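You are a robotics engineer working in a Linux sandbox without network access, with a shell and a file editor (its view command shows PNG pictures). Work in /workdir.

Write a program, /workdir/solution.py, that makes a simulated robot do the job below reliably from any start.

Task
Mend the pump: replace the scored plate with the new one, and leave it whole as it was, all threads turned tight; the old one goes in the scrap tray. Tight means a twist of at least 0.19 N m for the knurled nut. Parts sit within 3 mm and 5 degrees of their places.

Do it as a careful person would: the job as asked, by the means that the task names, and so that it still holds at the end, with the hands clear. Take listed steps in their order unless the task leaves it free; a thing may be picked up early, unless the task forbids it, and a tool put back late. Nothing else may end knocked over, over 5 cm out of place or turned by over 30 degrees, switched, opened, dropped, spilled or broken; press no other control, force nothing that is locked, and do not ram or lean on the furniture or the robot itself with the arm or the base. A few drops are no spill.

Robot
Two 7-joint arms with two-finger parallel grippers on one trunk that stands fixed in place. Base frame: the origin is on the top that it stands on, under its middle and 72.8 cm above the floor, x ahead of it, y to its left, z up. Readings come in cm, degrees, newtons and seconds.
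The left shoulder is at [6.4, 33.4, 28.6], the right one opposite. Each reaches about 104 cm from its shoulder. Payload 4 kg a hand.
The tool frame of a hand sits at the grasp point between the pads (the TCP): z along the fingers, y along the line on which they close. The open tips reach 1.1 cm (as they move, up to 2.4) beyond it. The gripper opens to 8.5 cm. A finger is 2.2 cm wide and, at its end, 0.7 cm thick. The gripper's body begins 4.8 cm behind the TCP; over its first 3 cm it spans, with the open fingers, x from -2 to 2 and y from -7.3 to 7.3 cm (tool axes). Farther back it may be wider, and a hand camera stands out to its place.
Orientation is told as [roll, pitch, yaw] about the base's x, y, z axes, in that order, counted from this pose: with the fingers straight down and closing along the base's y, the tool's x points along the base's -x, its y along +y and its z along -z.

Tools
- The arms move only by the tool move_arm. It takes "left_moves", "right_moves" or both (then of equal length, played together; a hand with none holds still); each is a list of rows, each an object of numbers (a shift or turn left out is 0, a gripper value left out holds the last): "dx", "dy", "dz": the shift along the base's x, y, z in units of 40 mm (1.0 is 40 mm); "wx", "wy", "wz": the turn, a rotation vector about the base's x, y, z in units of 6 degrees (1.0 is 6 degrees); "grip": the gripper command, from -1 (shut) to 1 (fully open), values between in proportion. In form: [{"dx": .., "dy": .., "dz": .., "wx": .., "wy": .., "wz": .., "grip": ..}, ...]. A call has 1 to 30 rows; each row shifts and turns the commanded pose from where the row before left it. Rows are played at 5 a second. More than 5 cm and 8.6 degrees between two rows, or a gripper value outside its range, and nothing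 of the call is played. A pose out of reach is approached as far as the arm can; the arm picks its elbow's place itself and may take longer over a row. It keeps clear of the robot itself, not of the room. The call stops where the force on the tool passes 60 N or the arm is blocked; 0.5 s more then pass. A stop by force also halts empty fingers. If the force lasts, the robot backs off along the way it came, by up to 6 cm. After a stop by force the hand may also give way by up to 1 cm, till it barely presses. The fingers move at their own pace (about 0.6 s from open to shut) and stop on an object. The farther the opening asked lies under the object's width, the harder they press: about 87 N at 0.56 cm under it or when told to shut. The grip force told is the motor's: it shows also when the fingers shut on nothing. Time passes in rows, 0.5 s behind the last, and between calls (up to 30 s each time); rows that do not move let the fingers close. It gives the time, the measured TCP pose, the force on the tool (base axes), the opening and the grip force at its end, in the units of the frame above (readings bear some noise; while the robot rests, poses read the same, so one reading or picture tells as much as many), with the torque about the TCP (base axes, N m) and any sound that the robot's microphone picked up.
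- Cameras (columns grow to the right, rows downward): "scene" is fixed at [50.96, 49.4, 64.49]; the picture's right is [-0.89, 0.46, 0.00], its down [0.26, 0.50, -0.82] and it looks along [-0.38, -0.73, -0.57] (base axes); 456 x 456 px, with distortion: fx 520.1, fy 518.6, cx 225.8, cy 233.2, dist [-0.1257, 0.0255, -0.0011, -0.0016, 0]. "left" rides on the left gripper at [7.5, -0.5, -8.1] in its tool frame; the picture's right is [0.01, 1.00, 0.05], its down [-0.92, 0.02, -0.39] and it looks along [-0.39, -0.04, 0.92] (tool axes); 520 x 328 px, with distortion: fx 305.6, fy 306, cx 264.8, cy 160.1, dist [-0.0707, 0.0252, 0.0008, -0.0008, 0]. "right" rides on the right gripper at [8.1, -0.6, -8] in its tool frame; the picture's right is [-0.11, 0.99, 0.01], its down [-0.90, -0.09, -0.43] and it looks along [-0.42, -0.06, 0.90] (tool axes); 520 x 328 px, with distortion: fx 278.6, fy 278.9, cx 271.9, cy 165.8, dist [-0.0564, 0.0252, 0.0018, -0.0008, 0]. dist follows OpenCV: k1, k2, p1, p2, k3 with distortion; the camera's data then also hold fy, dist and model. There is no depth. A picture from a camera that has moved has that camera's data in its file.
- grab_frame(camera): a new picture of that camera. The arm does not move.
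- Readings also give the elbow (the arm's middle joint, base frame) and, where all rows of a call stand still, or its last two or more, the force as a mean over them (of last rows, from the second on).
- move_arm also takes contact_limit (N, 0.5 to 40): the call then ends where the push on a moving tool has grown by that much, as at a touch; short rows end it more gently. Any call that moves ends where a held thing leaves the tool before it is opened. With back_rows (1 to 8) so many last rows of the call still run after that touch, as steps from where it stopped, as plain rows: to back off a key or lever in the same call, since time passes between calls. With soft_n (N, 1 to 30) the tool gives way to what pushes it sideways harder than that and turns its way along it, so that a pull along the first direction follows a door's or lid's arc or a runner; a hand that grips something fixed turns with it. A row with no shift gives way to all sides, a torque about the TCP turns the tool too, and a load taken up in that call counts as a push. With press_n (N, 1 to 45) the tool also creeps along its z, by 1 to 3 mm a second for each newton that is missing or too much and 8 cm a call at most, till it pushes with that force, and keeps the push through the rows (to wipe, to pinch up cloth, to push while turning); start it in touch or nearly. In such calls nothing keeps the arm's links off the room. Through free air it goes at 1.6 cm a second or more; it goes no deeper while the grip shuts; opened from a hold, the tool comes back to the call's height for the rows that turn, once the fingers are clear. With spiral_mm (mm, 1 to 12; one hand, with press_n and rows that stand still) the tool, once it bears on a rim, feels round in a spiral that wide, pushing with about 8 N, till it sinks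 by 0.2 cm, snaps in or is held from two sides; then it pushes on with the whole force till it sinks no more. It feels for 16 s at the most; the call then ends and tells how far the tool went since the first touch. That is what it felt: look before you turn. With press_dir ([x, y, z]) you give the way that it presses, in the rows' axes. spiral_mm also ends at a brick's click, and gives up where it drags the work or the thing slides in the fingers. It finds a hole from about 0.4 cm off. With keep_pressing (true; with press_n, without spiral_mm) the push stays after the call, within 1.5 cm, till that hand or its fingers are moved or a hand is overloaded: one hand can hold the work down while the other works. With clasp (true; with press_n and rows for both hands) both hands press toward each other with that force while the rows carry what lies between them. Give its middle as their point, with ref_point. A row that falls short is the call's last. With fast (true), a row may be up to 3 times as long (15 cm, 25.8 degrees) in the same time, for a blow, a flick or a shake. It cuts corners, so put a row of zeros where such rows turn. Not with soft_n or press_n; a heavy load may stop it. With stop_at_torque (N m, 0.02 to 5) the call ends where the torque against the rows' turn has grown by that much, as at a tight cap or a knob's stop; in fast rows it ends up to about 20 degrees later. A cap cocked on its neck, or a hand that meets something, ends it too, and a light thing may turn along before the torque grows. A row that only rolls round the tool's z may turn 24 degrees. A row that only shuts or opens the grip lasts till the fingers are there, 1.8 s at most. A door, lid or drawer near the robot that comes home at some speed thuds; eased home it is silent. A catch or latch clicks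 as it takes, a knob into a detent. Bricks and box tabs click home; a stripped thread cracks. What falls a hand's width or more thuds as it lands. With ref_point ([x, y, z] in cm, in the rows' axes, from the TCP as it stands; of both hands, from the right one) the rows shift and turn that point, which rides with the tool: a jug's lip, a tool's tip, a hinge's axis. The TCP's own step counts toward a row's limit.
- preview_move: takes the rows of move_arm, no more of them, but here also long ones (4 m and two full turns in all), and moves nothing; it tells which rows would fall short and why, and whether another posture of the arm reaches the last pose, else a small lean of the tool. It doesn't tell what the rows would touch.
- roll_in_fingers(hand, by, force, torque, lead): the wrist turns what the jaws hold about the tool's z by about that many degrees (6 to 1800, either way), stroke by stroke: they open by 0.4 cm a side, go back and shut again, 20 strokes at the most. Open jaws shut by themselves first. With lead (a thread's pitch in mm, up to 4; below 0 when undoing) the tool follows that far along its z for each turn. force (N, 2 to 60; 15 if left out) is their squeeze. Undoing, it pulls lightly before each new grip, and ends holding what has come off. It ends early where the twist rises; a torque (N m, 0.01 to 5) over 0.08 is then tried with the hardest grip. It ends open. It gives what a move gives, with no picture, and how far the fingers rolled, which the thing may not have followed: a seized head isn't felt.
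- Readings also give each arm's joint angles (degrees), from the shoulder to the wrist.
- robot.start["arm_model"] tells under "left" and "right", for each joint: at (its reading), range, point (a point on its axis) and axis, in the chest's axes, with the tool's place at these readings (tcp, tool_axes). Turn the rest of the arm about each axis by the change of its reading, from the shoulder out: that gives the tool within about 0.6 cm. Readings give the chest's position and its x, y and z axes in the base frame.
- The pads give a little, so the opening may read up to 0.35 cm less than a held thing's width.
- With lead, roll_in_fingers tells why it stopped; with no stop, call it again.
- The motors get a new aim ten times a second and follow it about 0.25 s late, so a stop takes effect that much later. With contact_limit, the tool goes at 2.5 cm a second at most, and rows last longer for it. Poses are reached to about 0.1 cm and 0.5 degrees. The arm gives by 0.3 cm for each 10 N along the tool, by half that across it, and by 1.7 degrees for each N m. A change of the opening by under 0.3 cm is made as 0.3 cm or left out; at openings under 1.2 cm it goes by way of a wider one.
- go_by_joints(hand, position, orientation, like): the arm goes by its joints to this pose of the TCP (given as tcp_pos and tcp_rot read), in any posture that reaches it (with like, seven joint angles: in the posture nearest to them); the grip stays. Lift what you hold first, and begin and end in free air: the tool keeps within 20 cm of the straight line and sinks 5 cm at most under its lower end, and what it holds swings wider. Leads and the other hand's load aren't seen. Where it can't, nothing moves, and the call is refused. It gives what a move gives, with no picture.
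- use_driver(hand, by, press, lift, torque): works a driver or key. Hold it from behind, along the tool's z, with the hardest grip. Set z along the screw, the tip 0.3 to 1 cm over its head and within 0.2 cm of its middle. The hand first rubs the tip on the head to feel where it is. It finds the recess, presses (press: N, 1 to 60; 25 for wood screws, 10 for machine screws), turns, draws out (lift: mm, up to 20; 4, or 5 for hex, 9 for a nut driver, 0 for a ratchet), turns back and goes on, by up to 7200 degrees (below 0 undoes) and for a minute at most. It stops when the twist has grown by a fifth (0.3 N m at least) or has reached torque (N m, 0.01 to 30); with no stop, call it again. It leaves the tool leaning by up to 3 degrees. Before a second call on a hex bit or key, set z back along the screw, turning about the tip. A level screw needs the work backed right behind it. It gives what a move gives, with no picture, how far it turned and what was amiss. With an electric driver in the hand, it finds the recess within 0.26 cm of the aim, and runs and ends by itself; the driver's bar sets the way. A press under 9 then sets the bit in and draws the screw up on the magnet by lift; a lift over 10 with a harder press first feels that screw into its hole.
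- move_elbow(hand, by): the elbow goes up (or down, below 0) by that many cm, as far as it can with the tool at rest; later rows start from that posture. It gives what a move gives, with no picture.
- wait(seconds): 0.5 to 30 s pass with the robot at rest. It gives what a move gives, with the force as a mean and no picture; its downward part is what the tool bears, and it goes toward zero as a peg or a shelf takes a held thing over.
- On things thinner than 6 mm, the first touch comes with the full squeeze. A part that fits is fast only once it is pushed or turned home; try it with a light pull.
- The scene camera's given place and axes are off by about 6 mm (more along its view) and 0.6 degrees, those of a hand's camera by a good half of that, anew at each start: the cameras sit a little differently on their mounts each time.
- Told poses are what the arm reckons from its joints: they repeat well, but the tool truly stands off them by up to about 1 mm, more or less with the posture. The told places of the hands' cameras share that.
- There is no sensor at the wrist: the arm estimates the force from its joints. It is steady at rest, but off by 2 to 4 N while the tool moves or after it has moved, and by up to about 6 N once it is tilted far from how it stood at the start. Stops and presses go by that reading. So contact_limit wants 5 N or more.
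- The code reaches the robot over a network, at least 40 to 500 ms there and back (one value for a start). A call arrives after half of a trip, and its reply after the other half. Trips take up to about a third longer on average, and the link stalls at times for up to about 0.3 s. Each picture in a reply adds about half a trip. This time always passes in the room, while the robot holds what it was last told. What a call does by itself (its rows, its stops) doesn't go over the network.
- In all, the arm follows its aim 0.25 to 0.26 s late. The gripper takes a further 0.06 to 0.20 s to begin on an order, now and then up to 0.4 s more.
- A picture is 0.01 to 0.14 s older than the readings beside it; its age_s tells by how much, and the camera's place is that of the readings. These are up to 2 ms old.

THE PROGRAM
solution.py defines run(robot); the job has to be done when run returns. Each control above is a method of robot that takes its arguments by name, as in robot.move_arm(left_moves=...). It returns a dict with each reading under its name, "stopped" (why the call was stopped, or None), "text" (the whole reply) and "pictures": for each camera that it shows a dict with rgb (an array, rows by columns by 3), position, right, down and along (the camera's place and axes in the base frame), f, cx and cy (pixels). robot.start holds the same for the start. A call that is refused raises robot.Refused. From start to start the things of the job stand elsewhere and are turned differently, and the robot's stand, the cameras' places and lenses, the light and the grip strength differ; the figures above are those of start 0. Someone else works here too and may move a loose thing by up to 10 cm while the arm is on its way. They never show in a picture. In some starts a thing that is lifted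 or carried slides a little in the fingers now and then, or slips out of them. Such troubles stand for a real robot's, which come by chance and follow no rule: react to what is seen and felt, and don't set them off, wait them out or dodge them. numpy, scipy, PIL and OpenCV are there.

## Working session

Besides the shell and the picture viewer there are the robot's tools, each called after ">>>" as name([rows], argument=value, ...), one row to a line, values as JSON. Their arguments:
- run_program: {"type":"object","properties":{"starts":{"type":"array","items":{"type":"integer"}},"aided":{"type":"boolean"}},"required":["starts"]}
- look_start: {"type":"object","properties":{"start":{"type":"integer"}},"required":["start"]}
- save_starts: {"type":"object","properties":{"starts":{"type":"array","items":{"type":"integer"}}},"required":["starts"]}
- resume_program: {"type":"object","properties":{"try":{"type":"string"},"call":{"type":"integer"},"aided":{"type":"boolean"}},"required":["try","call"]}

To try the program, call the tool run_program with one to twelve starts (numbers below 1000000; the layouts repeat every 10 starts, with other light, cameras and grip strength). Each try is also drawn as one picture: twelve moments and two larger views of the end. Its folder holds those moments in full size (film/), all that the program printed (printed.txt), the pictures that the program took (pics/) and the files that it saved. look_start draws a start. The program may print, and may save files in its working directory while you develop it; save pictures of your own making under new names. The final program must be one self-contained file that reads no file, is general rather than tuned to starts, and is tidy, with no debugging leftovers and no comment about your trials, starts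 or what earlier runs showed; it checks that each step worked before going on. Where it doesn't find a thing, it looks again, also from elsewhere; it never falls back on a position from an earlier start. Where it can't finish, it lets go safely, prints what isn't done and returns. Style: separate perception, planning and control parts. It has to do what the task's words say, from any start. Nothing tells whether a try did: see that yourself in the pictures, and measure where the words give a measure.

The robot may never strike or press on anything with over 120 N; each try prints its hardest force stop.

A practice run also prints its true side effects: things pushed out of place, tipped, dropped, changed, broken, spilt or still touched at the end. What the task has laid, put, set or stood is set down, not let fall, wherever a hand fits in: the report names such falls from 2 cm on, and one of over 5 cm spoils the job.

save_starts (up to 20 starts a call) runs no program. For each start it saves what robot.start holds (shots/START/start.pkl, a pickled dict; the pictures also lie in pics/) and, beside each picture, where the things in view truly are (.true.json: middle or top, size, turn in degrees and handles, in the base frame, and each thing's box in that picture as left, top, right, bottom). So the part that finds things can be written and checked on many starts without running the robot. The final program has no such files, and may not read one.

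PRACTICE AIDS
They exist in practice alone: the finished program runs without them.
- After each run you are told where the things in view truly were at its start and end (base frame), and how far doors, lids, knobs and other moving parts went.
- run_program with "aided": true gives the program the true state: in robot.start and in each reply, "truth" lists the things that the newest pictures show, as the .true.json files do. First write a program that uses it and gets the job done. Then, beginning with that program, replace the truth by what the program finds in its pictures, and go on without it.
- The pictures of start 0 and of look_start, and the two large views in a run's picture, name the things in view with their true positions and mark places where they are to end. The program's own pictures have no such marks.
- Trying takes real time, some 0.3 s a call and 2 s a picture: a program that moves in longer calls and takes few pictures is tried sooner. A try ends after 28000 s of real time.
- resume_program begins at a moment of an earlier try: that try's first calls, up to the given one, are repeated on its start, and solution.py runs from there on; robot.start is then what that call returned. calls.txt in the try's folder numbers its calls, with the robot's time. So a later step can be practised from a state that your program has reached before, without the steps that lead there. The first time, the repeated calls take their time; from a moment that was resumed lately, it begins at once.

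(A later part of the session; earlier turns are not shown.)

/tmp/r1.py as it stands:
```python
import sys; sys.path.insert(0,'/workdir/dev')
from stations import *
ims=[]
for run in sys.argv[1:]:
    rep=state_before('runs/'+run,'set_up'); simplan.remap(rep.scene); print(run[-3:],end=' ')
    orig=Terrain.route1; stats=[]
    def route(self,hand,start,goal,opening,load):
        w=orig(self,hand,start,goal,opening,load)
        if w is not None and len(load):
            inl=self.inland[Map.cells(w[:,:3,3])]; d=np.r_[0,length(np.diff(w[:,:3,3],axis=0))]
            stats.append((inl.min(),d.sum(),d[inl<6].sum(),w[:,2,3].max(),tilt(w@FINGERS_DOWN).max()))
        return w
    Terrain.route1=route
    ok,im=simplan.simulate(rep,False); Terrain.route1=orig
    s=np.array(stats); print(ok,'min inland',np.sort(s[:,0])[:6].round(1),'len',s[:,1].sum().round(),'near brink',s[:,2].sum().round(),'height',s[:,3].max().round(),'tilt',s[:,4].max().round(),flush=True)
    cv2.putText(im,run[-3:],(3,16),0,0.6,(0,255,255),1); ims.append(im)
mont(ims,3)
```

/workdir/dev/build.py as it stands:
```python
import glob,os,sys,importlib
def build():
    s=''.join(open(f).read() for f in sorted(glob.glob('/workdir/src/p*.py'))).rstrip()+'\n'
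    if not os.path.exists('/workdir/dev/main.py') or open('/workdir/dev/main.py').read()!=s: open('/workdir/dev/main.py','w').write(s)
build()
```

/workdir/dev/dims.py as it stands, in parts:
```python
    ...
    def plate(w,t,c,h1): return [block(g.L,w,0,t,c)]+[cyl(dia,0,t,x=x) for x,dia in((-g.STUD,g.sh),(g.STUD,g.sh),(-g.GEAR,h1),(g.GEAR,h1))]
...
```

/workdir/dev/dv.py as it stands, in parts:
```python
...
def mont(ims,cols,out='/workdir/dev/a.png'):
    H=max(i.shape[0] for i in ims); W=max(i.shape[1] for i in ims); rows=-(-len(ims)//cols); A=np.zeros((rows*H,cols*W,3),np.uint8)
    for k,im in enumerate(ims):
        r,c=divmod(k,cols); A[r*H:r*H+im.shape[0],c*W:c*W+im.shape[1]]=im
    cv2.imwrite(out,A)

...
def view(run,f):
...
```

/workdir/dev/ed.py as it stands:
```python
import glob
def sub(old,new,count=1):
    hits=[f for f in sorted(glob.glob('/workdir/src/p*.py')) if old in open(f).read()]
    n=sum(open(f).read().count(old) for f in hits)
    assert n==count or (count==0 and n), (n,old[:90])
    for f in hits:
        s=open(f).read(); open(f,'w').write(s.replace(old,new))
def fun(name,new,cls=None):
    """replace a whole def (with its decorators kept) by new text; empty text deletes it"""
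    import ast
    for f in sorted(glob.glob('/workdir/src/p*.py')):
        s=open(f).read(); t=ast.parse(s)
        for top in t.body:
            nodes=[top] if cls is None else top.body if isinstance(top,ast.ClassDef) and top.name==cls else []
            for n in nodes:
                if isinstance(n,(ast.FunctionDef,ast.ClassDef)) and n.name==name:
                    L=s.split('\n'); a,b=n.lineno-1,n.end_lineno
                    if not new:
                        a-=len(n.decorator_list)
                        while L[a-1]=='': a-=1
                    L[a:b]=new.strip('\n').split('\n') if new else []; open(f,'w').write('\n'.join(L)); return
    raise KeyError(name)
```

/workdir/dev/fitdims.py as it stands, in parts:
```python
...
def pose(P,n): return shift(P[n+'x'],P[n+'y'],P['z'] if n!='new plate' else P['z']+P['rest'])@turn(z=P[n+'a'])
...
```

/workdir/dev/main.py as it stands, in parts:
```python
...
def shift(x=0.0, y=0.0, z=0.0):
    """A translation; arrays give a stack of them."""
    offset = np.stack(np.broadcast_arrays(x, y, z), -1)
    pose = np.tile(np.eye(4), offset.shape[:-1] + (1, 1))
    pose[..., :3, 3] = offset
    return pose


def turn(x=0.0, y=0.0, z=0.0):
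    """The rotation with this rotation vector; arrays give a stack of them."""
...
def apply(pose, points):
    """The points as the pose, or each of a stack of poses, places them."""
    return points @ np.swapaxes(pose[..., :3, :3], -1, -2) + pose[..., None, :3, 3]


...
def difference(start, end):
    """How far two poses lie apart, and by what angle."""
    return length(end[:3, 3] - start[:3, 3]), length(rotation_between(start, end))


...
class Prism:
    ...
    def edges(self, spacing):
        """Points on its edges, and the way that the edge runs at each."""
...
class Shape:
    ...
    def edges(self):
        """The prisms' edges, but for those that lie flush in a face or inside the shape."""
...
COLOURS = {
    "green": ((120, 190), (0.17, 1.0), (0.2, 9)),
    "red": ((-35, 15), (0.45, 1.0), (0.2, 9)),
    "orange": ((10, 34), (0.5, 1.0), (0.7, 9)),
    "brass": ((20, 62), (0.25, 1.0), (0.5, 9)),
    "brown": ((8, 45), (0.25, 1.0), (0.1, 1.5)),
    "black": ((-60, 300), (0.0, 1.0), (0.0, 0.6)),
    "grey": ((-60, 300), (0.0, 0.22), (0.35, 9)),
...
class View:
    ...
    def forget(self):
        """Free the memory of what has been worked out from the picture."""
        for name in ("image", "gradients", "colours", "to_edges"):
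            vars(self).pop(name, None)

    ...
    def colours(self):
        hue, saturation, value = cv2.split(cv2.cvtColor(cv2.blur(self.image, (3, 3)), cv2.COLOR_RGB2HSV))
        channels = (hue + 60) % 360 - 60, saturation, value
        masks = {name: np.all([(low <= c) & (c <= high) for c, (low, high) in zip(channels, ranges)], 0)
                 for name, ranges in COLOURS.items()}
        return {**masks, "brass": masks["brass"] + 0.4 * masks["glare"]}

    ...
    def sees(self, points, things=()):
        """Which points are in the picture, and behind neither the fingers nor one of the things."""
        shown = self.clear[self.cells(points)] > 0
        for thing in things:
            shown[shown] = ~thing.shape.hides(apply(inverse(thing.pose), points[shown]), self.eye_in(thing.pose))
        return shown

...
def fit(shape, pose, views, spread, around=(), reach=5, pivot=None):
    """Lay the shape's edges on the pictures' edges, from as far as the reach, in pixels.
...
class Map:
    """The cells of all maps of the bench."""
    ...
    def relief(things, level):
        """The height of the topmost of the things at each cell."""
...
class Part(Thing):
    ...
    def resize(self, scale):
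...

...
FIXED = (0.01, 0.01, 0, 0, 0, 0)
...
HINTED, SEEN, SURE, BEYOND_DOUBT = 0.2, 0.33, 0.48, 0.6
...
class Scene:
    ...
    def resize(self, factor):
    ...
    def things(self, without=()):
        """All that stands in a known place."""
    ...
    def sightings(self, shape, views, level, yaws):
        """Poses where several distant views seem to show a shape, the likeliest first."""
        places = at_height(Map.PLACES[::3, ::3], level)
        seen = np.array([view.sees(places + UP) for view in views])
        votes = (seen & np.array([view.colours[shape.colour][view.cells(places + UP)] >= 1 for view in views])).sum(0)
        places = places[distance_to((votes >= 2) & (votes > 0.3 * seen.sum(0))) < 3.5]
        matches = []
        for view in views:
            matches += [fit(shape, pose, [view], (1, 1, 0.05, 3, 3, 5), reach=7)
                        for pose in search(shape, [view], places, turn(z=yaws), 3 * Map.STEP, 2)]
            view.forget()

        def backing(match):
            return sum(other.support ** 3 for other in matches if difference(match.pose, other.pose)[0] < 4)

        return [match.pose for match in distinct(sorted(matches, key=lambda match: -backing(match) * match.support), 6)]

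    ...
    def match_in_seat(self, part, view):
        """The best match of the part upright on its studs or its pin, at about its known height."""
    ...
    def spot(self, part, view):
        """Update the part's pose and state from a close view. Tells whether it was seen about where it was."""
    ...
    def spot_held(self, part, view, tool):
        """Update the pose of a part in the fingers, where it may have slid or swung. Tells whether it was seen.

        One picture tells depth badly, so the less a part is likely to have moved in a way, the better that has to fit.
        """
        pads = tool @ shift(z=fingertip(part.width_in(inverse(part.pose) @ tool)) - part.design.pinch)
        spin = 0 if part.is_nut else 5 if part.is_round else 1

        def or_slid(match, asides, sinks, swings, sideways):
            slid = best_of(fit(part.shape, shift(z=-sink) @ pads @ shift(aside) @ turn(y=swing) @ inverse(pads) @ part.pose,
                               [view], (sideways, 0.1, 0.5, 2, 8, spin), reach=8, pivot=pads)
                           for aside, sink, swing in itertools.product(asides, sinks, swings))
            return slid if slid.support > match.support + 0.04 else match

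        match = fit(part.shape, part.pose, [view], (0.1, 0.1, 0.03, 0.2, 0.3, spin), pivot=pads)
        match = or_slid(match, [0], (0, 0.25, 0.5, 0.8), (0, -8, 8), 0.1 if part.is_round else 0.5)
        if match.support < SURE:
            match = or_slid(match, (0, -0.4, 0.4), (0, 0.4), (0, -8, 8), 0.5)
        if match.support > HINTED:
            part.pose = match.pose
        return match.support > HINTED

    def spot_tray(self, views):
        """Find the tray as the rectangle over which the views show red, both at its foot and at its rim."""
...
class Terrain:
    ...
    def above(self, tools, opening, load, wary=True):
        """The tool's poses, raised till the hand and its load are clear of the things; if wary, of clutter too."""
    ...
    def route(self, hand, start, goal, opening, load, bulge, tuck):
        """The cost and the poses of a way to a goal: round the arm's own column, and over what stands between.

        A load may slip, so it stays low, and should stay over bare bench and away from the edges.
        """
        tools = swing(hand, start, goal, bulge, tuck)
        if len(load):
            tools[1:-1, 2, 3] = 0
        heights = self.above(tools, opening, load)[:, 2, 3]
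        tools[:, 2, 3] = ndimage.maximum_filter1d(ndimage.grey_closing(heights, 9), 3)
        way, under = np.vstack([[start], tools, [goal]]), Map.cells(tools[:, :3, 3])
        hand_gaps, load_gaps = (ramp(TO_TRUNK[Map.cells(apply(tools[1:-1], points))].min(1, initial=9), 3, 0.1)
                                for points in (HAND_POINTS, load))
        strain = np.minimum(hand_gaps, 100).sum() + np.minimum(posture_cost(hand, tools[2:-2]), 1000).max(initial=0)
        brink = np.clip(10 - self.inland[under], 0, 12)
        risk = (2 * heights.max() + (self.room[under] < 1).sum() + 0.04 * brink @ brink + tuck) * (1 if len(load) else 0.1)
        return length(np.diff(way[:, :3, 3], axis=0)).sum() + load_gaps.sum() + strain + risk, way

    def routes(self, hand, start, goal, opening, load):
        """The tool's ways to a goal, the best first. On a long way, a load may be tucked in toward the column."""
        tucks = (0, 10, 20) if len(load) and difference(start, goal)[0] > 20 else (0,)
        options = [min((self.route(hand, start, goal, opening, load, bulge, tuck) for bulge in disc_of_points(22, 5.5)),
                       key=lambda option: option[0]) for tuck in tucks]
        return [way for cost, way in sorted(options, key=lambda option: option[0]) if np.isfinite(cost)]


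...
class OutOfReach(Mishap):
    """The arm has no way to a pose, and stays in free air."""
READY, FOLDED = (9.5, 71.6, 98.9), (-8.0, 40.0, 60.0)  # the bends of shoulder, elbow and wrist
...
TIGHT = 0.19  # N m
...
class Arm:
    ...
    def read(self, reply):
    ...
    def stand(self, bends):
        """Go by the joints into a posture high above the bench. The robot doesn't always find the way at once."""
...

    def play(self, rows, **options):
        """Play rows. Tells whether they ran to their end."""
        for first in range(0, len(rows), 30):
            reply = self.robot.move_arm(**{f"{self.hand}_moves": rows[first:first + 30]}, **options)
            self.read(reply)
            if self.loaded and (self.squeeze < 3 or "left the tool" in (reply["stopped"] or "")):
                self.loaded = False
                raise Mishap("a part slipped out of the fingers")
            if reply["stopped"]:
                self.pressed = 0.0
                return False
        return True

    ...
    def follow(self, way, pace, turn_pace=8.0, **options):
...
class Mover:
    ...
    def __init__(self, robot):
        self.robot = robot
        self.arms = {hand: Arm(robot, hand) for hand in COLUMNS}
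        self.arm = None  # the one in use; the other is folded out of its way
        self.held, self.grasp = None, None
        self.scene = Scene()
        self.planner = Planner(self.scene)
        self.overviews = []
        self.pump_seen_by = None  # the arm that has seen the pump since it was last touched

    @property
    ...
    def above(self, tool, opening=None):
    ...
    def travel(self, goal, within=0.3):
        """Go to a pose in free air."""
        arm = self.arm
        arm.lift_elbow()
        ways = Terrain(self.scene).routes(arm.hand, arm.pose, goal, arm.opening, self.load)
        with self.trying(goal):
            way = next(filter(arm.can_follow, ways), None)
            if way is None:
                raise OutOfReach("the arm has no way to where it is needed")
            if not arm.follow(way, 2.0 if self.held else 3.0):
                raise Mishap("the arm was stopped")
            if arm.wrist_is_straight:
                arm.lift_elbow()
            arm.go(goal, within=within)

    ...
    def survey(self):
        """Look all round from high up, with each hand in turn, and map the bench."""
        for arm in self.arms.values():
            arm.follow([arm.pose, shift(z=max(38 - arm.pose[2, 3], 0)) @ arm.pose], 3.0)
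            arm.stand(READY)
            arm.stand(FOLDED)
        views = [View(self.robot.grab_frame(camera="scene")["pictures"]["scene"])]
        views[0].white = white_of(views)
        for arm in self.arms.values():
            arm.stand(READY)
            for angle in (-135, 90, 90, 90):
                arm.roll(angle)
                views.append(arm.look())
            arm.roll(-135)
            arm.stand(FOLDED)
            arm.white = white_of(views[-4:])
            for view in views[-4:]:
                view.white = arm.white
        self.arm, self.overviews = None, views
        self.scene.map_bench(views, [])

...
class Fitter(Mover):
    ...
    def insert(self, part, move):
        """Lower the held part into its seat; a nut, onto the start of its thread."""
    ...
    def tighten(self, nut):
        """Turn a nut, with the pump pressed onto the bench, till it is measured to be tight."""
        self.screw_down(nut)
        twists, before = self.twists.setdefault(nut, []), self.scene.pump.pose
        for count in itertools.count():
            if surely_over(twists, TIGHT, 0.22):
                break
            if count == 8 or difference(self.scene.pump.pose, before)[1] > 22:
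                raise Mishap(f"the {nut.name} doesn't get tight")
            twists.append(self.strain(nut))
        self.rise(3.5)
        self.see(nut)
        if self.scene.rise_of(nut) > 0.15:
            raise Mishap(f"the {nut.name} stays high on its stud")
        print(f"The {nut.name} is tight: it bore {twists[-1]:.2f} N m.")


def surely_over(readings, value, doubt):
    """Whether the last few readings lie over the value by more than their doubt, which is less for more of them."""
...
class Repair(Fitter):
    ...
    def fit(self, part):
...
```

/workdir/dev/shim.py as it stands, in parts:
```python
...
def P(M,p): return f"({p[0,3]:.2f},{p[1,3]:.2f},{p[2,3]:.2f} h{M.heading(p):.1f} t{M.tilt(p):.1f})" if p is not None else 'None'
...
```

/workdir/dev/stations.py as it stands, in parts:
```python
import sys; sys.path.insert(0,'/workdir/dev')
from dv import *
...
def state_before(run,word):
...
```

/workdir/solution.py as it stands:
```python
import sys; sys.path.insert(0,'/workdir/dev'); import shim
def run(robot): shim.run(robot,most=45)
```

```bash
cd /workdir && cat > /tmp/e5.py <<'EOF'
import sys; sys.path.insert(0,'/workdir/dev')
from ed import *
sub('''    "green": ((120, 190), (0.17, 1.0), (0.2, 9)),
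    "red": ((-35, 15), (0.45, 1.0), (0.2, 9)),
    "orange": ((10, 34), (0.5, 1.0), (0.7, 9)),
    "brass": ((20, 62), (0.25, 1.0), (0.5, 9)),
    "brown": ((8, 45), (0.25, 1.0), (0.1, 1.5)),
''','''    "green": ((120, 190), (0.16, 1.0), (0.2, 9)),
    "red": ((-35, 15), (0.45, 1.0), (0.2, 9)),
    "scarlet": ((15, 21), (0.7, 1.0), (0.2, 9)),
    "orange": ((0, 38), (0.5, 1.0), (0.7, 9)),
    "brass": ((16, 62), (0.25, 1.0), (0.5, 9)),
    "brown": ((7, 45), (0.25, 1.0), (0.1, 1.5)),
''')
sub('''        return {**masks, "brass": masks["brass"] + 0.4 * masks["glare"]}''',
    '''        return {**masks, "red": masks["red"] | masks["scarlet"], "brass": masks["brass"] + 0.4 * masks["glare"]}''')
sub('''                                for view in views])).sum(0)
        mask = ''','''                                for view in views])).sum(0)
        red[np.isfinite(Map.relief([thing for thing in self.things() if thing.name == "seal plate"], -np.inf))] = 0
        mask = ''')
sub('''            match = or_slid(match, (0, -0.4, 0.4), (0, 0.4), (0, -8, 8), 0.5)
''','''            match = or_slid(match, (0, -0.4, 0.4), (0, 0.4), (0, -8, 8), 0.5)
        if match.support < (HINTED if part.is_round else SURE):
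            match = or_slid(match, [0], (0, 0.4), range(-48, 49, 4), 0.5)
''')
sub('''        """The tool's ways to a goal, the best first. On a long way, a load may be tucked in toward the column."""
        tucks = (0, 10, 20) if len(load) and difference(start, goal)[0] > 20 else (0,)
''','''        """The tool's ways to a goal, the best first. On a long way, a load may be tucked in toward the column."""
        tucks = (0, 10, 20) if len(load) and difference(start, goal)[0] > 20 else (0,)
''')
sub('''        A load may slip, so it stays low, and should stay over bare bench and away from the edges.
''','''        A load gets room to sway in the fingers. As it may slip, it stays low, over bare bench and away from the edges.
''')
sub('''        heights = self.above(tools, opening, load)[:, 2, 3]
''','''        swayed = apply(turn(y=[-9, 9]), np.vstack([load * [1.15, 1.2, 1], load * [0.95, 0.5, 1]])).reshape(-1, 3)
        heights = self.above(tools, opening, swayed)[:, 2, 3]
''')
sub('''            if way is None:
                raise OutOfReach("the arm has no way to where it is needed")
''','''            self.balks = self.balks + 1 if way is None else 0
            if self.balks % 6 == 5 and not self.held:  # its own posture may hem it in
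                arm.climb()
            if way is None:
                raise OutOfReach("the arm has no way to where it is needed")
''')
sub('''        self.overviews = []
''','''        self.overviews = []
        self.balks = 0  # how often in a row the arm had no way
''')
sub('''            arm.follow([arm.pose, shift(z=max(38 - arm.pose[2, 3], 0)) @ arm.pose], 3.0)
            arm.stand(READY)
            arm.stand(FOLDED)
''','''            arm.climb()
            arm.stand(FOLDED)
''')
sub('''    def play(self, rows, **options):
''','''    def climb(self):
        """Go straight up from wherever the tool is, and then into the working posture."""
        self.follow([self.pose, shift(z=max(38 - self.pose[2, 3], 0)) @ self.pose], 3.0)
        self.stand(READY)

    def play(self, rows, **options):
''')
sub('''        """Turn a nut, with the pump pressed onto the bench, till it is measured to be tight."""
''','''        """Turn a nut, with the pump pressed onto the bench, till it is measured to be tight.

        The hardest twist that it ever bore is the one that counts, so after many of them less doubt is left.
        """
''')
sub('''            if surely_over(twists, TIGHT, 0.22):
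''','''            if surely_over(twists, TIGHT, np.interp(len(twists), (16, 40), (0.22, 0.1))):
''')
EOF
cp dev/main.py /tmp/main_036.py; python /tmp/e5.py && python dev/build.py && awk '{ if (length($0)>126) print FILENAME": "FNR": "length($0) }' src/*.py
cat > /tmp/t5.py <<'EOF'
import sys; sys.path.insert(0,'/workdir/dev')
from stations import *
# swung plate
run='runs/036_start440'; rep=state_before(run,'scrap'); sc=rep.scene; p=sc.parts['scored plate']
v=view(run,617); p.pose=shift(3.72,-57.56,3.9)@turn(z=-121.2); p.state='held'; t0=time.time(); print(sc.spot_held(p,v,v.tool),shim.P(M,p.pose),p.centre,time.time()-t0, fit(p.shape,p.pose,[v],FIXED).support)
run='runs/036_start444'; rep=state_before(run,'fit seal'); sc=rep.scene; p=sc.parts['seal plate']; p.pose=shift(18.82,-13.83,5.18)@turn(z=101.7)
v=view(run,689); print(sc.spot(p,v),p.state,sc.match_in_seat(p,v).support)
EOF
python /tmp/t5.py; grep -h "spot_tray" runs/036_start44[01]/log.txt | cut -c1-200; grep -n "tray" dev/shim.py | cut -c1-260
```

```text
True (3.52,-58.05,2.90 h-122.2 t30.2) [  3.6  -57.91   3.18] 0.6436920166015625 0.688799036924939
True seated 0.6771121751872639
74:    wrap(M.Scene,'spot_tray',after=lambda r,t,sc,*a:print('   ',rb.f,'tray',r,P(M,sc.tray.pose),r and sc.tray.shape.corners.max(0)*2,[x for x in rb.truth if 'tray' in x['name']]))
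82:    for cls,ns in ((M.Mover,'calibrate find find_pump find_tray look_at look_at_pump'),(M.Fitter,'pick put insert close_on slide_pump unscrew screw_down tighten comes_off shove set_down loosen recover')):
```

```bash
cd /workdir && time python /tmp/r1.py 036_start{440,441,442,443,444,445,446,447,448,449}
```

```text
440 True min inland [6.  6.  6.  8.  8.  8.8] len 556.0 near brink 0.0 height 15.0 tilt 21.0
441 True min inland [ 5.2  5.2  5.4  5.4 10.  10. ] len 479.0 near brink 6.0 height 14.0 tilt 25.0
442 True min inland [12.1 12.1 21.1 21.1 21.3 21.7] len 582.0 near brink 0.0 height 15.0 tilt 40.0
443 True min inland [ 9.8  9.8 10.6 13.4 13.4 13.8] len 579.0 near brink 0.0 height 21.0 tilt 20.0
444 True min inland [6.4 6.4 6.8 6.8 7.2 7.2] len 501.0 near brink 0.0 height 15.0 tilt 15.0
445 True min inland [7.2 7.2 8.7 8.7 8.8 8.8] len 617.0 near brink 0.0 height 15.0 tilt 23.0
446 True min inland [14.9 14.9 18.4 18.4 18.8 18.8] len 656.0 near brink 0.0 height 15.0 tilt 37.0
447 True min inland [5.6 5.6 6.8 6.8 8.8 8.8] len 545.0 near brink 5.0 height 16.0 tilt 19.0
448 True min inland [ 5.6  5.6  5.6  5.6  9.2 11.2] len 609.0 near brink 6.0 height 15.0 tilt 31.0
449 True min inland [12.4 12.8 14.  14.  20.4 20.4] len 658.0 near brink 0.0 height 24.0 tilt 20.0
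real	2m3.923s
user	2m3.597s
sys	0m0.407s
```

```bash
cd /workdir && cat > /tmp/t6.py <<'EOF'
import sys; sys.path.insert(0,'/workdir/dev')
from stations import *
import copy
NEW=dict(COLOURS); OLD={**NEW,"scarlet":((15,15),(2,2),(0,0)),"brass":((20,62),(0.25,1.0),(0.5,9))}
for run in sys.argv[1:]:
    rep=state_before(run,'set_up')
    if rep is None: continue
    sc=rep.scene; ov=rep.overviews; tray=copy.copy(sc.tray); plate=sc.parts['new plate']; out=[run[5:],len(ov)]
    for C in (OLD,NEW):
        M.COLOURS.update(C); o=[]
        for v in ov: v.forget()
        for views in (ov[:9],ov):
            ok=sc.spot_tray(views); o.append(f"{difference(sc.tray.pose,tray.pose)[0]:.1f}" if ok else 'no')
        close=[v for v in ov[9:] if v.sees(apply(tray.pose,tray.shape.corners)).mean()>0.7][-2:]
        for v in close:
            ok=sc.spot_tray([v]); o.append(f"{difference(sc.tray.pose,tray.pose)[0]:.1f}" if ok else 'no')
        sc.tray.pose,sc.tray.shape=tray.pose,tray.shape
        out.append(' '.join(o))
    print(*out,sep=' | ',flush=True)
EOF
time python /tmp/t6.py runs/036_start* runs/035_start*
```

```text
036_start440 | 23 | 0.7 0.4 no 0.0 | 0.7 0.4 no 0.0Traceback (most recent call last):
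  File "/tmp/t6.py", line 13, in <module>
    ok=sc.spot_tray(views); o.append(f"{difference(sc.tray.pose,tray.pose)[0]:.1f}" if ok else 'no')
  File "/workdir/dev/main.py", line 1297, in spot_tray
    red = (seen & np.array([ndimage.binary_fill_holes(view.colours["red"])[view.cells(levels)].all(0)
           ~~~~~^~~~~~~~~~~~~~~~~~~~~~~~~~~~~~~~~~~~~~~~~~~~~~~~~~~~~~~~~~~~~~~~~~~~~~~~~~~~~~~~~~~~~
                            for view in views])).sum(0)
                            ~~~~~~~~~~~~~~~~~~~
TypeError: ufunc 'bitwise_and' not supported for the input types, and the inputs could not be safely coerced to any supported types according to the casting rule ''safe''

real	0m4.380s
user	0m3.461s
sys	0m1.047s
```

```bash
cd /workdir && cat > /tmp/t6.py <<'EOF'
import sys; sys.path.insert(0,'/workdir/dev')
from stations import *
import copy,re
NEW=dict(COLOURS); OLD={**NEW,"scarlet":((15,15),(2,2),(0,0)),"brass":((20,62),(0.25,1.0),(0.5,9))}
for run in sys.argv[1:]:
    rep=state_before(run,'set_up')
    if rep is None: continue
    sc=rep.scene; tray=copy.copy(sc.tray); plate=sc.parts['new plate']
    fs=[f for f in sorted(glob.glob(run+'/pics/0??_*.png')) if '/000_' not in f][:15]; ov=[view(run,f) for f in fs]
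    close=[view(run,m[1]) for l in open(run+'/log.txt') for m in [re.match(r' +(\d+_\w+.png) tray ',l)] if m][1:5]
    out=[run[5:]]
    for C in (OLD,NEW):
        M.COLOURS.update(C); o=[]
        for v in ov+close: v.forget()
        for views in [ov]+[[v] for v in close]:
            ok=sc.spot_tray(views); o.append(f"{difference(sc.tray.pose,tray.pose)[0]:.1f}" if ok else 'no')
        sc.tray.pose,sc.tray.shape=tray.pose,tray.shape
        if '036' in run:
            h=sc.sightings(plate.shape,ov+close[:1],sc.level+1,np.arange(0,180,10))[:4]; o.append(str([round(float(difference(x,plate.pose)[0])) for x in h]))
        out.append(' '.join(o))
    print(*out,sep=' | ',flush=True)
EOF
(timeout 400 python /tmp/t6.py runs/036_start44[0-5] > /tmp/o1.txt 2>&1 &  timeout 400 python /tmp/t6.py runs/035_start* runs/036_start44[6-9] > /tmp/o2.txt 2>&1; wait); cat /tmp/o1.txt /tmp/o2.txt
```

```text
036_start440 | 0.6 0.0 0.0 [0, 106, 52, 110] | 0.6 0.0 0.0 [0, 106, 52, 37]
036_start441 | 0.2 0.0 0.2 0.2 [0, 108, 111, 107] | 0.2 0.0 0.2 0.2 [0, 108, 111, 107]
036_start442 | 0.1 0.0 0.3 0.2 [0, 7, 108, 12] | 0.1 0.0 0.3 0.2 [0, 7, 108, 12]
036_start443 | 0.2 0.0 0.1 0.1 [1, 7, 40, 54] | 0.2 0.0 0.1 0.1 [1, 7, 31, 101]
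036_start444 | 0.2 0.0 0.1 0.1 [2, 37, 38, 24] | 0.2 0.0 0.1 0.1 [2, 106, 114, 24]
036_start445 | 0.3 0.0 0.2 0.1 [1, 108, 103, 6] | 0.3 0.0 0.2 0.1 [1, 108, 103, 6]
035_start333 | 0.2 0.0 0.2 0.1 | 0.2 0.0 0.2 0.1
035_start413 | 0.1 0.0 0.1 no no | 0.1 0.0 0.1 no no
035_start420 | 0.7 0.0 0.1 0.1 | 0.7 0.0 0.1 0.1
035_start421 | 0.2 0.0 0.0 0.2 | 0.2 0.0 0.0 0.2
035_start422 | 0.2 0.0 0.2 0.0 | 0.2 0.0 0.2 0.0
035_start424 | 0.2 0.0 0.1 0.1 | 0.2 0.0 0.1 0.1
035_start425 | 0.3 0.0 0.2 0.1 | 0.3 0.0 0.2 0.1
035_start426 | 0.2 0.0 0.0 0.0 0.0 | 0.2 0.0 0.0 0.0 0.0
035_start427 | 0.1 0.0 0.2 0.2 | 0.1 0.0 0.2 0.2
035_start428 | 0.3 0.0 0.1 0.4 | 0.3 0.0 0.1 0.4
035_start429 | 0.1 0.0 0.0 0.0 | 0.1 0.0 0.0 0.0
035_start438 | 0.6 0.0 0.2 0.5 | 0.6 0.0 0.2 0.5
036_start446 | 0.1 0.0 0.3 0.3 [1, 33] | 0.1 0.0 0.3 0.3 [1, 26, 33]
036_start447 | 0.4 0.0 0.2 0.2 [1, 32, 113, 112] | 0.4 0.0 0.2 0.2 [1, 32, 113, 98]
036_start448 | 0.2 0.0 0.2 0.4 [1, 108, 25, 118] | 0.2 0.0 0.2 0.4 [1, 108, 116, 25]
036_start449 | 0.3 0.0 0.1 0.0 [0, 104, 102, 107] | 0.3 0.0 0.1 0.0 [0, 111, 104, 102]
```

```bash
cd /workdir && python dev/build.py && cp dev/main.py solution.py && (python -m pyflakes solution.py 2>/dev/null; python -c "import ast;ast.parse(open('solution.py').read())"); grep -nE "open\(|truth|pickle|shim|TODO|print\(" solution.py; head -32 solution.py; rm -rf /tmp/src_037; cp -r src /tmp/src_037; cp solution.py /tmp/solution_037.py
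```

```text
2231:                print(f"Trying anew, as {trouble}.")
2592:        print(f"The {nut.name} is tight: it bore {twists[-1]:.2f} N m.")
2728:            print(f"Stopped, as {trouble}. Not done: " + "; ".join(words for words, *_ in steps[done:]) + ".")
2730:    print("The pump is mended.")
"""Mend the gear pump: strip it, scrap the scored plate, and rebuild it round the new one.

The file has five parts: the shapes of the things, perception, planning, control, and the job.
Lengths are in cm and angles in degrees. A pose is a 4 x 4 matrix, in the base frame unless said
otherwise. A grasp is the tool's pose in the frame of the thing that it holds.
"""
import contextlib
import copy
import itertools
from dataclasses import dataclass, replace
from functools import cached_property

import cv2
import numpy as np
from scipy import ndimage
from scipy.optimize import least_squares
from scipy.spatial.transform import Rotation


# ======================================================================================
# Geometry
# ======================================================================================

UP = np.array([0.0, 0.0, 1.0])
SQUARE = np.array([[1.0, 1.0], [-1.0, 1.0], [-1.0, -1.0], [1.0, -1.0]])
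FINGERS_DOWN = np.diag([1.0, -1.0, -1.0, 1.0])  # the tool upright, its camera toward +x


def shift(x=0.0, y=0.0, z=0.0):
    """A translation; arrays give a stack of them."""
    offset = np.stack(np.broadcast_arrays(x, y, z), -1)
    pose = np.tile(np.eye(4), offset.shape[:-1] + (1, 1))
```

>>> run_program(starts=[500,501,502,503,504,505,506,507,508,509,510])

```text
start 500: the program ran to its end; ended at 2404 s after 1221 calls; force stops 0; side effects: none; picture: runs/037_start500/film.png
truly, at the start (base frame, cm): new plate middle [12.1, 4.7, 1.0], turned 94.0 degrees; gear case middle [20.1, -22.8, 4.2], turned 94.0 degrees; idler gear middle [20.0, -21.4, 5.1], turned 112.0 degrees; seal plate middle [20.1, -22.8, 5.3], turned 94.0 degrees; pump cover middle [20.1, -22.8, 6.2], turned 94.0 degrees; shaft coupling middle [20.2, -24.3, 8.4], turned 94.0 degrees; knurled nut middle [20.5, -28.8, 7.7], turned 158.0 degrees; knurled nut middle [19.7, -16.9, 7.7], turned -59.0 degrees; scored plate middle [20.1, -22.8, 3.1], turned 94.0 degrees; scrap tray top [3.8, -57.4, -0.5], turned 59.0 degrees; pump base middle [20.1, -22.8, 3.7], turned 94.0 degrees
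truly, at the end (base frame, cm): new plate middle [20.0, -22.9, 3.1], turned 94.0 degrees; gear case middle [20.1, -22.9, 4.2], turned 94.0 degrees; idler gear middle [20.0, -21.4, 5.1], turned 109.0 degrees; seal plate middle [20.1, -22.9, 5.3], turned 94.0 degrees; pump cover middle [20.1, -22.9, 6.2], turned 94.0 degrees; shaft coupling middle [20.2, -24.4, 8.4], turned 95.0 degrees; knurled nut middle [20.5, -28.8, 7.6], turned 148.0 degrees; knurled nut middle [19.7, -17.0, 7.6], turned 69.0 degrees; scored plate middle [3.6, -57.5, -0.1], turned -122.0 degrees; scrap tray top [3.8, -57.4, -0.5], turned 59.0 degrees
The second nut is tight: it bore 0.54 N m.
The first nut is tight: it bore 0.48 N m.
The pump is mended.

start 501: the program ran to its end; ended at 2337 s after 1175 calls; force stops 0; side effects: none; picture: runs/037_start501/film.png
truly, at the start (base frame, cm): new plate middle [9.8, 15.9, 0.5], turned 100.0 degrees; gear case middle [21.8, -10.3, 4.0], turned 102.0 degrees; seal plate middle [21.8, -10.3, 5.1], turned 102.0 degrees; pump cover middle [21.8, -10.3, 5.9], turned 102.0 degrees; shaft coupling middle [22.1, -11.7, 8.0], turned 102.0 degrees; knurled nut middle [23.0, -15.8, 7.4], turned -57.0 degrees; knurled nut middle [20.6, -4.8, 7.4], turned 8.0 degrees; scored plate middle [21.8, -10.3, 2.9], turned 102.0 degrees; scrap tray top [22.1, -34.8, -0.4], turned 90.0 degrees; scrap tray middle [22.1, -34.8, 1.0], turned 90.0 degrees; pump base middle [21.8, -10.3, 3.5], turned 102.0 degrees
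truly, at the end (base frame, cm): new plate middle [21.8, -10.2, 2.9], turned 102.0 degrees; gear case middle [21.8, -10.2, 4.0], turned 102.0 degrees; seal plate middle [21.8, -10.2, 5.1], turned 102.0 degrees; pump cover middle [21.8, -10.3, 5.9], turned 102.0 degrees; shaft coupling middle [22.1, -11.6, 8.0], turned 104.0 degrees; knurled nut middle [23.0, -15.8, 7.2], turned 176.0 degrees; knurled nut middle [20.6, -4.7, 7.2], turned -118.0 degrees; scored plate middle [21.9, -34.8, 0.0], turned 93.0 degrees; scrap tray top [22.0, -35.7, -0.4], turned 92.0 degrees
Trying anew, as a part slipped out of the fingers.
Trying anew, as the cover isn't where it was.
Trying anew, as the second nut isn't where it was.
The second nut is tight: it bore 0.61 N m.
The first nut is tight: it bore 0.69 N m.
The pump is mended.

start 502: the program ran to its end; ended at 2156 s after 1256 calls; force stops 0; side effects: none; picture: runs/037_start502/film.png
truly, at the start (base frame, cm): new plate middle [39.9, -49.8, 0.9], turned -53.0 degrees; gear case middle [18.0, -31.3, 4.1], turned -52.0 degrees; seal plate middle [18.0, -31.3, 5.1], turned -52.0 degrees; pump cover middle [18.0, -31.3, 6.0], turned -52.0 degrees; shaft coupling middle [17.2, -30.2, 8.1], turned -52.0 degrees; knurled nut middle [14.6, -26.9, 7.3], turned -52.0 degrees; knurled nut middle [21.4, -35.7, 7.4], turned 108.0 degrees; scored plate middle [18.0, -31.3, 3.1], turned -52.0 degrees; scrap tray top [14.6, 4.2, -0.2], turned -48.0 degrees; plate rest middle [36.7, -42.9, 0.2], turned -102.0 degrees; pump leaflet middle [50.2, -18.2, 12.4], turned -60.0 degrees; pump base middle [18.0, -31.3, 3.6], turned -52.0 degrees
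truly, at the end (base frame, cm): new plate middle [18.1, -31.3, 3.1], turned -52.0 degrees; gear case middle [18.1, -31.3, 4.1], turned -52.0 degrees; seal plate middle [18.1, -31.4, 5.1], turned -52.0 degrees; pump cover middle [18.1, -31.3, 6.0], turned -52.0 degrees; shaft coupling middle [17.2, -30.2, 8.0], turned -50.0 degrees; knurled nut middle [14.7, -27.0, 7.3], turned 15.0 degrees; knurled nut middle [21.5, -35.7, 7.3], turned 76.0 degrees; scored plate middle [15.2, 3.6, 0.2], turned -46.0 degrees; scrap tray top [14.6, 4.2, -0.2], turned -48.0 degrees
The second nut is tight: it bore 0.54 N m.
The first nut is tight: it bore 0.55 N m.
The pump is mended.

start 503: the program ran to its end; ended at 2438 s after 1250 calls; force stops 0; side effects: none; picture: runs/037_start503/film.png
truly, at the start (base frame, cm): new plate middle [5.5, 12.5, 0.0], turned -144.0 degrees; gear case middle [22.5, 35.7, 4.5], turned -139.0 degrees; seal plate middle [22.5, 35.7, 5.5], turned -139.0 degrees; pump cover middle [22.5, 35.7, 6.4], turned -139.0 degrees; shaft coupling middle [23.6, 36.6, 8.5], turned -139.0 degrees; knurled nut middle [26.8, 39.4, 7.7], turned -139.0 degrees; knurled nut middle [18.2, 32.0, 7.8], turned 84.0 degrees; scored plate middle [22.5, 35.7, 3.4], turned -139.0 degrees; scrap tray top [43.4, 62.0, 0.1], turned -110.0 degrees; scrap tray middle [43.4, 62.0, 1.4], turned -110.0 degrees; pump leaflet middle [46.0, 16.5, 13.9], turned -148.0 degrees; pump base middle [22.5, 35.7, 4.0], turned -139.0 degrees
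truly, at the end (base frame, cm): new plate middle [22.5, 35.8, 3.4], turned -140.0 degrees; gear case middle [22.4, 35.8, 4.5], turned -140.0 degrees; drive gear middle [23.5, 36.7, 6.5], turned -139.0 degrees; idler gear middle [21.4, 34.8, 5.3], turned -122.0 degrees; seal plate middle [22.4, 35.8, 5.5], turned -139.0 degrees; pump cover middle [22.5, 35.8, 6.4], turned -139.0 degrees; shaft coupling middle [23.5, 36.6, 8.5], turned -139.0 degrees; knurled nut middle [26.7, 39.4, 7.7], turned -94.0 degrees; knurled nut middle [18.2, 32.1, 7.7], turned -78.0 degrees; scored plate middle [43.3, 62.0, 0.4], turned -110.0 degrees; scrap tray top [43.4, 62.0, 0.1], turned -110.0 degrees; pump leaflet middle [46.0, 16.5, 13.9], turned -148.0 degrees
Trying anew, as the new plate isn't where it was.
Trying anew, as a part slipped out of the fingers.
The second nut is tight: it bore 0.63 N m.
The first nut is tight: it bore 0.60 N m.
The pump is mended.

start 504: the program ran to its end; ended at 1998 s after 1220 calls; force stops 0; side effects: none; picture: runs/037_start504/film.png
truly, at the start (base frame, cm): new plate middle [7.1, 12.2, 0.9], turned 101.0 degrees; gear case middle [18.8, -14.0, 4.4], turned 102.0 degrees; seal plate middle [18.8, -14.0, 5.5], turned 102.0 degrees; pump cover middle [18.8, -14.0, 6.3], turned 102.0 degrees; shaft coupling middle [19.1, -15.4, 8.5], turned 102.0 degrees; knurled nut middle [20.0, -19.6, 7.7], turned -137.0 degrees; knurled nut middle [17.6, -8.3, 7.8], turned 52.0 degrees; scored plate middle [18.8, -14.0, 3.3], turned 102.0 degrees; scrap tray middle [22.3, -39.4, 1.2], turned 109.0 degrees
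truly, at the end (base frame, cm): new plate middle [18.7, -13.9, 3.3], turned 102.0 degrees; gear case middle [18.8, -13.9, 4.4], turned 102.0 degrees; seal plate middle [18.8, -14.0, 5.4], turned 102.0 degrees; pump cover middle [18.8, -13.9, 6.3], turned 102.0 degrees; shaft coupling middle [19.1, -15.3, 8.5], turned 103.0 degrees; knurled nut middle [20.0, -19.6, 7.6], turned -83.0 degrees; knurled nut middle [17.6, -8.3, 7.6], turned -135.0 degrees; scored plate middle [21.9, -38.5, 0.2], turned 110.0 degrees; scrap tray top [22.3, -39.4, -0.1], turned 109.0 degrees
Trying anew, as a part slipped out of the fingers.
Trying anew, as a part slipped out of the fingers.
The second nut is tight: it bore 0.42 N m.
The first nut is tight: it bore 0.40 N m.
The pump is mended.

start 505: the program ran to its end; ended at 2082 s after 1368 calls; force stops 0; side effects: none; picture: runs/037_start505/film.png
truly, at the start (base frame, cm): new plate middle [7.4, 16.2, 0.7], turned 82.0 degrees; gear case middle [10.9, -12.4, 4.4], turned 85.0 degrees; idler gear middle [11.1, -11.0, 5.2], turned 103.0 degrees; pump cover middle [10.9, -12.4, 6.2], turned 85.0 degrees; shaft coupling middle [10.8, -13.8, 8.3], turned 85.0 degrees; knurled nut middle [10.5, -18.0, 7.7], turned -93.0 degrees; knurled nut middle [11.4, -6.8, 7.5], turned 85.0 degrees; scrap tray top [20.9, -40.1, 0.0], turned 86.0 degrees; scrap tray middle [20.9, -40.1, 1.3], turned 86.0 degrees; pump base middle [10.9, -12.4, 3.9], turned 85.0 degrees
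truly, at the end (base frame, cm): gear case middle [11.0, -12.4, 4.4], turned 86.0 degrees; idler gear middle [11.1, -11.0, 5.2], turned 104.0 degrees; pump cover middle [11.0, -12.4, 6.2], turned 86.0 degrees; shaft coupling middle [10.9, -13.8, 8.3], turned 86.0 degrees; knurled nut middle [10.6, -18.0, 7.5], turned 158.0 degrees; knurled nut middle [11.4, -6.8, 7.5], turned 109.0 degrees; scored plate middle [20.9, -38.9, 0.3], turned 86.0 degrees; scrap tray top [20.9, -40.1, 0.0], turned 86.0 degrees
Trying anew, as the new plate isn't where it was.
The second nut is tight: it bore 0.53 N m.
The first nut is tight: it bore 0.61 N m.
The pump is mended.

start 506: the program ran to its end; ended at 2651 s after 1359 calls; force stops 0; side effects: none; picture: runs/037_start506/film.png
truly, at the start (base frame, cm): new plate middle [20.2, -44.6, 1.7], turned -81.0 degrees; gear case middle [11.2, -17.5, 4.8], turned -83.0 degrees; seal plate middle [11.2, -17.5, 5.9], turned -83.0 degrees; pump cover middle [11.2, -17.5, 6.7], turned -83.0 degrees; shaft coupling middle [11.1, -16.1, 8.9], turned -83.0 degrees; knurled nut middle [10.6, -11.8, 8.1], turned -83.0 degrees; knurled nut middle [11.9, -23.2, 8.2], turned 125.0 degrees; scored plate middle [11.2, -17.5, 3.7], turned -83.0 degrees; scrap tray top [17.1, 8.7, 0.3], turned -103.0 degrees; pump leaflet middle [47.5, -25.4, 13.9], turned -85.0 degrees; plate rest middle [19.4, -47.8, 0.8], turned -140.0 degrees
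truly, at the end (base frame, cm): new plate middle [11.3, -17.7, 3.7], turned -83.0 degrees; gear case middle [11.3, -17.6, 4.8], turned -83.0 degrees; seal plate middle [11.2, -17.7, 5.9], turned -83.0 degrees; pump cover middle [11.3, -17.6, 6.7], turned -83.0 degrees; shaft coupling middle [11.1, -16.3, 8.9], turned -83.0 degrees; knurled nut middle [10.6, -12.0, 8.0], turned -148.0 degrees; knurled nut middle [11.9, -23.3, 8.0], turned 164.0 degrees; scored plate middle [17.1, 7.7, 0.7], turned -104.0 degrees; scrap tray top [17.1, 8.7, 0.3], turned -103.0 degrees; scrap tray middle [17.1, 8.7, 1.6], turned -103.0 degrees
Trying anew, as the new plate has moved.
Trying anew, as a part slipped out of the fingers.
Trying anew, as a part slipped out of the fingers.
The second nut is tight: it bore 0.43 N m.
The first nut is tight: it bore 0.39 N m.
Trying anew, as the coupling has moved.
The pump is mended.

start 507: the program ran to its end; ended at 1995 s after 1255 calls; force stops 0; side effects: none; picture: runs/037_start507/film.png
truly, at the start (base frame, cm): new plate middle [12.8, 11.5, 1.5], turned 81.0 degrees; gear case middle [14.9, -17.1, 4.9], turned 82.0 degrees; seal plate middle [14.9, -17.1, 5.9], turned 82.0 degrees; pump cover middle [14.9, -17.1, 6.8], turned 82.0 degrees; shaft coupling middle [14.7, -18.6, 9.1], turned 82.0 degrees; knurled nut middle [14.1, -23.0, 8.5], turned 178.0 degrees; knurled nut middle [15.7, -11.3, 8.3], turned -108.0 degrees; scored plate middle [14.9, -17.1, 3.7], turned 82.0 degrees; scrap tray top [25.4, -47.1, 0.2], turned 96.0 degrees; scrap tray middle [25.4, -47.1, 1.6], turned 96.0 degrees
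truly, at the end (base frame, cm): new plate middle [14.8, -17.2, 3.7], turned 82.0 degrees; gear case middle [14.9, -17.2, 4.9], turned 82.0 degrees; seal plate middle [14.8, -17.1, 5.9], turned 82.0 degrees; pump cover middle [14.9, -17.2, 6.8], turned 82.0 degrees; shaft coupling middle [14.6, -18.6, 9.1], turned 74.0 degrees; knurled nut middle [14.0, -23.1, 8.2], turned 13.0 degrees; knurled nut middle [15.7, -11.3, 8.2], turned 6.0 degrees; scored plate middle [25.2, -45.1, 0.6], turned 96.0 degrees; scrap tray top [25.4, -47.1, 0.2], turned 96.0 degrees
Trying anew, as the new plate doesn't go into its seat.
The second nut is tight: it bore 0.52 N m.
The first nut is tight: it bore 0.41 N m.
The pump is mended.

start 508: the program ran to its end; ended at 2492 s after 1251 calls; force stops 0; side effects: none; picture: runs/037_start508/film.png
truly, at the start (base frame, cm): new plate middle [10.6, 3.9, 0.0], turned 99.0 degrees; gear case middle [21.5, -22.6, 4.4], turned 100.0 degrees; idler gear middle [21.3, -21.1, 5.3], turned 118.0 degrees; pump cover middle [21.5, -22.6, 6.4], turned 100.0 degrees; shaft coupling middle [21.8, -24.1, 8.6], turned 100.0 degrees; knurled nut middle [22.6, -28.4, 7.9], turned 70.0 degrees; knurled nut middle [20.5, -16.8, 8.0], turned 102.0 degrees; scrap tray middle [18.8, -56.5, 1.3], turned 83.0 degrees; pump base middle [21.5, -22.6, 3.9], turned 100.0 degrees
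truly, at the end (base frame, cm): gear case middle [21.6, -22.8, 4.4], turned 100.0 degrees; idler gear middle [21.4, -21.3, 5.3], turned 119.0 degrees; pump cover middle [21.6, -22.8, 6.4], turned 100.0 degrees; shaft coupling middle [21.8, -24.3, 8.6], turned 103.0 degrees; knurled nut middle [22.6, -28.6, 7.8], turned -126.0 degrees; knurled nut middle [20.6, -16.9, 7.8], turned 141.0 degrees; scored plate middle [18.8, -56.7, 0.2], turned -97.0 degrees; scrap tray top [18.8, -56.5, -0.2], turned 83.0 degrees
Trying anew, as something is in the way of the coupling.
Trying anew, as the coupling isn't to be seen in the fingers.
Trying anew, as a part slipped out of the fingers.
The second nut is tight: it bore 0.64 N m.
The first nut is tight: it bore 0.61 N m.
The pump is mended.

start 509: the program ran to its end; ended at 1811 s after 1181 calls; force stops 0; side effects: none; picture: runs/037_start509/film.png
truly, at the start (base frame, cm): new plate middle [18.4, -22.6, 0.7], turned -95.0 degrees; gear case middle [14.2, 5.7, 3.9], turned -94.0 degrees; idler gear middle [14.1, 4.3, 4.7], turned -76.0 degrees; seal plate middle [14.2, 5.7, 4.9], turned -94.0 degrees; pump cover middle [14.2, 5.7, 5.7], turned -94.0 degrees; shaft coupling middle [14.3, 7.1, 7.8], turned -94.0 degrees; knurled nut middle [14.6, 11.3, 7.3], turned -163.0 degrees; knurled nut middle [13.9, 0.1, 7.1], turned 105.0 degrees; scored plate middle [14.2, 5.7, 2.8], turned -94.0 degrees; scrap tray top [24.6, 28.8, -0.5], turned -69.0 degrees; pump leaflet middle [44.0, -8.9, 11.8], turned -107.0 degrees; scrap tray middle [24.6, 28.8, 0.9], turned -69.0 degrees; pump base middle [14.2, 5.7, 3.4], turned -94.0 degrees; plate rest middle [17.4, -19.6, -0.2], turned -126.0 degrees
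truly, at the end (base frame, cm): new plate middle [14.2, 5.7, 2.8], turned -94.0 degrees; gear case middle [14.3, 5.7, 3.9], turned -94.0 degrees; drive gear middle [14.4, 7.1, 5.8], turned -94.0 degrees; idler gear middle [14.1, 4.3, 4.7], turned -76.0 degrees; seal plate middle [14.3, 5.7, 4.9], turned -94.0 degrees; pump cover middle [14.2, 5.8, 5.7], turned -94.0 degrees; shaft coupling middle [14.4, 7.1, 7.8], turned -93.0 degrees; knurled nut middle [14.6, 11.3, 7.0], turned 117.0 degrees; knurled nut middle [13.8, 0.2, 7.0], turned 58.0 degrees; scored plate middle [24.6, 28.9, -0.1], turned -69.0 degrees; scrap tray top [24.6, 28.8, -0.5], turned -69.0 degrees; pump leaflet middle [44.0, -8.9, 11.8], turned -107.0 degrees
The second nut is tight: it bore 0.53 N m.
The first nut is tight: it bore 0.76 N m.
The pump is mended.

start 510: the program ran to its end; ended at 2077 s after 1300 calls; force stops 0; side effects: none; picture: runs/037_start510/film.png
truly, at the start (base frame, cm): new plate middle [12.1, 4.7, 1.0], turned 94.0 degrees; gear case middle [20.1, -22.8, 4.2], turned 94.0 degrees; idler gear middle [20.0, -21.4, 5.1], turned 112.0 degrees; pump cover middle [20.1, -22.8, 6.2], turned 94.0 degrees; shaft coupling middle [20.2, -24.3, 8.4], turned 94.0 degrees; knurled nut middle [20.5, -28.8, 7.7], turned 158.0 degrees; knurled nut middle [19.7, -16.9, 7.7], turned -59.0 degrees; scrap tray top [3.8, -57.4, -0.5], turned 59.0 degrees
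truly, at the end (base frame, cm): gear case middle [20.2, -22.8, 4.2], turned 94.0 degrees; idler gear middle [20.1, -21.4, 5.1], turned 110.0 degrees; pump cover middle [20.2, -22.8, 6.2], turned 94.0 degrees; shaft coupling middle [20.3, -24.4, 8.4], turned 93.0 degrees; knurled nut middle [20.6, -28.8, 7.6], turned 180.0 degrees; knurled nut middle [19.8, -16.9, 7.6], turned 74.0 degrees; scored plate middle [3.8, -57.5, -0.1], turned -122.0 degrees; scrap tray top [3.8, -57.4, -0.5], turned 59.0 degrees
Trying anew, as the second nut doesn't get tight.
The second nut is tight: it bore 0.53 N m.
The first nut is tight: it bore 0.44 N m.
The pump is mended.
```

```bash
cd /workdir; ls runs/037_start507/film | tr '\n' ' '; cat > /tmp/v3.py <<'EOF'
import sys; sys.path.insert(0,'/workdir/dev')
from dv import *
ims=[]
for s in range(500,511):
    fs=sorted(glob.glob(f'runs/037_start{s}/film/*.png')); im=cv2.imread(fs[-1]); im=cv2.resize(im,(440,int(440*im.shape[0]/im.shape[1]))); cv2.putText(im,str(s),(3,20),0,0.7,(0,255,255),2); ims.append(im)
mont(ims,4)
EOF
python /tmp/v3.py; tail -45 runs/037_start507/calls.txt | cut -c1-120; grep -n "COUPLING\|\"coupling\"" -A2 src/p1_shapes.py
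```

```text
00_0s.png 01_57s.png 02_119s.png 03_189s.png 04_297s.png 05_474s.png 06_724s.png 07_901s.png 08_1109s.png 09_1365s.png 10_1691s.png 11_1995s.png 1211 1933.9 s move_arm
1212 1936.2 s move_arm
1213 1936.3 s grab_frame
1214 1937.8 s move_arm
1215 1939.4 s move_arm
1216 1939.5 s grab_frame
1217 1939.8 s preview_move
1218 1943.4 s move_arm
1219 1943.5 s grab_frame
1220 1945.1 s move_arm
1221 1946.1 s move_arm
1222 1947.0 s move_arm
1223 1948.0 s move_arm
1224 1950.2 s move_arm
1225 1951.4 s move_arm
1226 1952.8 s move_arm
1227 1952.9 s grab_frame
1228 1953.5 s preview_move
1229 1955.4 s move_arm
1230 1956.8 s move_arm
1231 1956.9 s grab_frame
1232 1958.1 s move_arm
1233 1959.1 s move_arm
1234 1960.1 s move_arm
1235 1962.3 s move_arm
1236 1962.3 s grab_frame
1237 1963.5 s move_arm
1238 1964.5 s move_arm
1239 1965.5 s move_arm
1240 1967.4 s move_arm
1241 1969.6 s move_arm
1242 1970.8 s move_arm
1243 1972.4 s move_arm
1244 1973.6 s move_arm
1245 1974.6 s move_arm
1246 1974.6 s grab_frame
1247 1975.1 s preview_move
1248 1978.3 s move_arm
1249 1979.5 s move_arm
1250 1979.6 s grab_frame
1251 1985.9 s preview_move
1252 1986.9 s move_arm
1253 1987.0 s grab_frame
1254 1991.3 s preview_move
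1255 1994.7 s move_arm
209:COUPLING = [
210-    cylinder(2.44, 0.04, 2.42, "grey", bevel=0.09),
211-    cylinder(1.22, 0.04, 2.42),
--
246:    "coupling": Design(COUPLING, shift(-AXLE_X, 0, COVER_TOP), SHAFT_TOP, 120, 2.44, 0.5, 2.42, 0.8, (90,)),
247-}
248-
```

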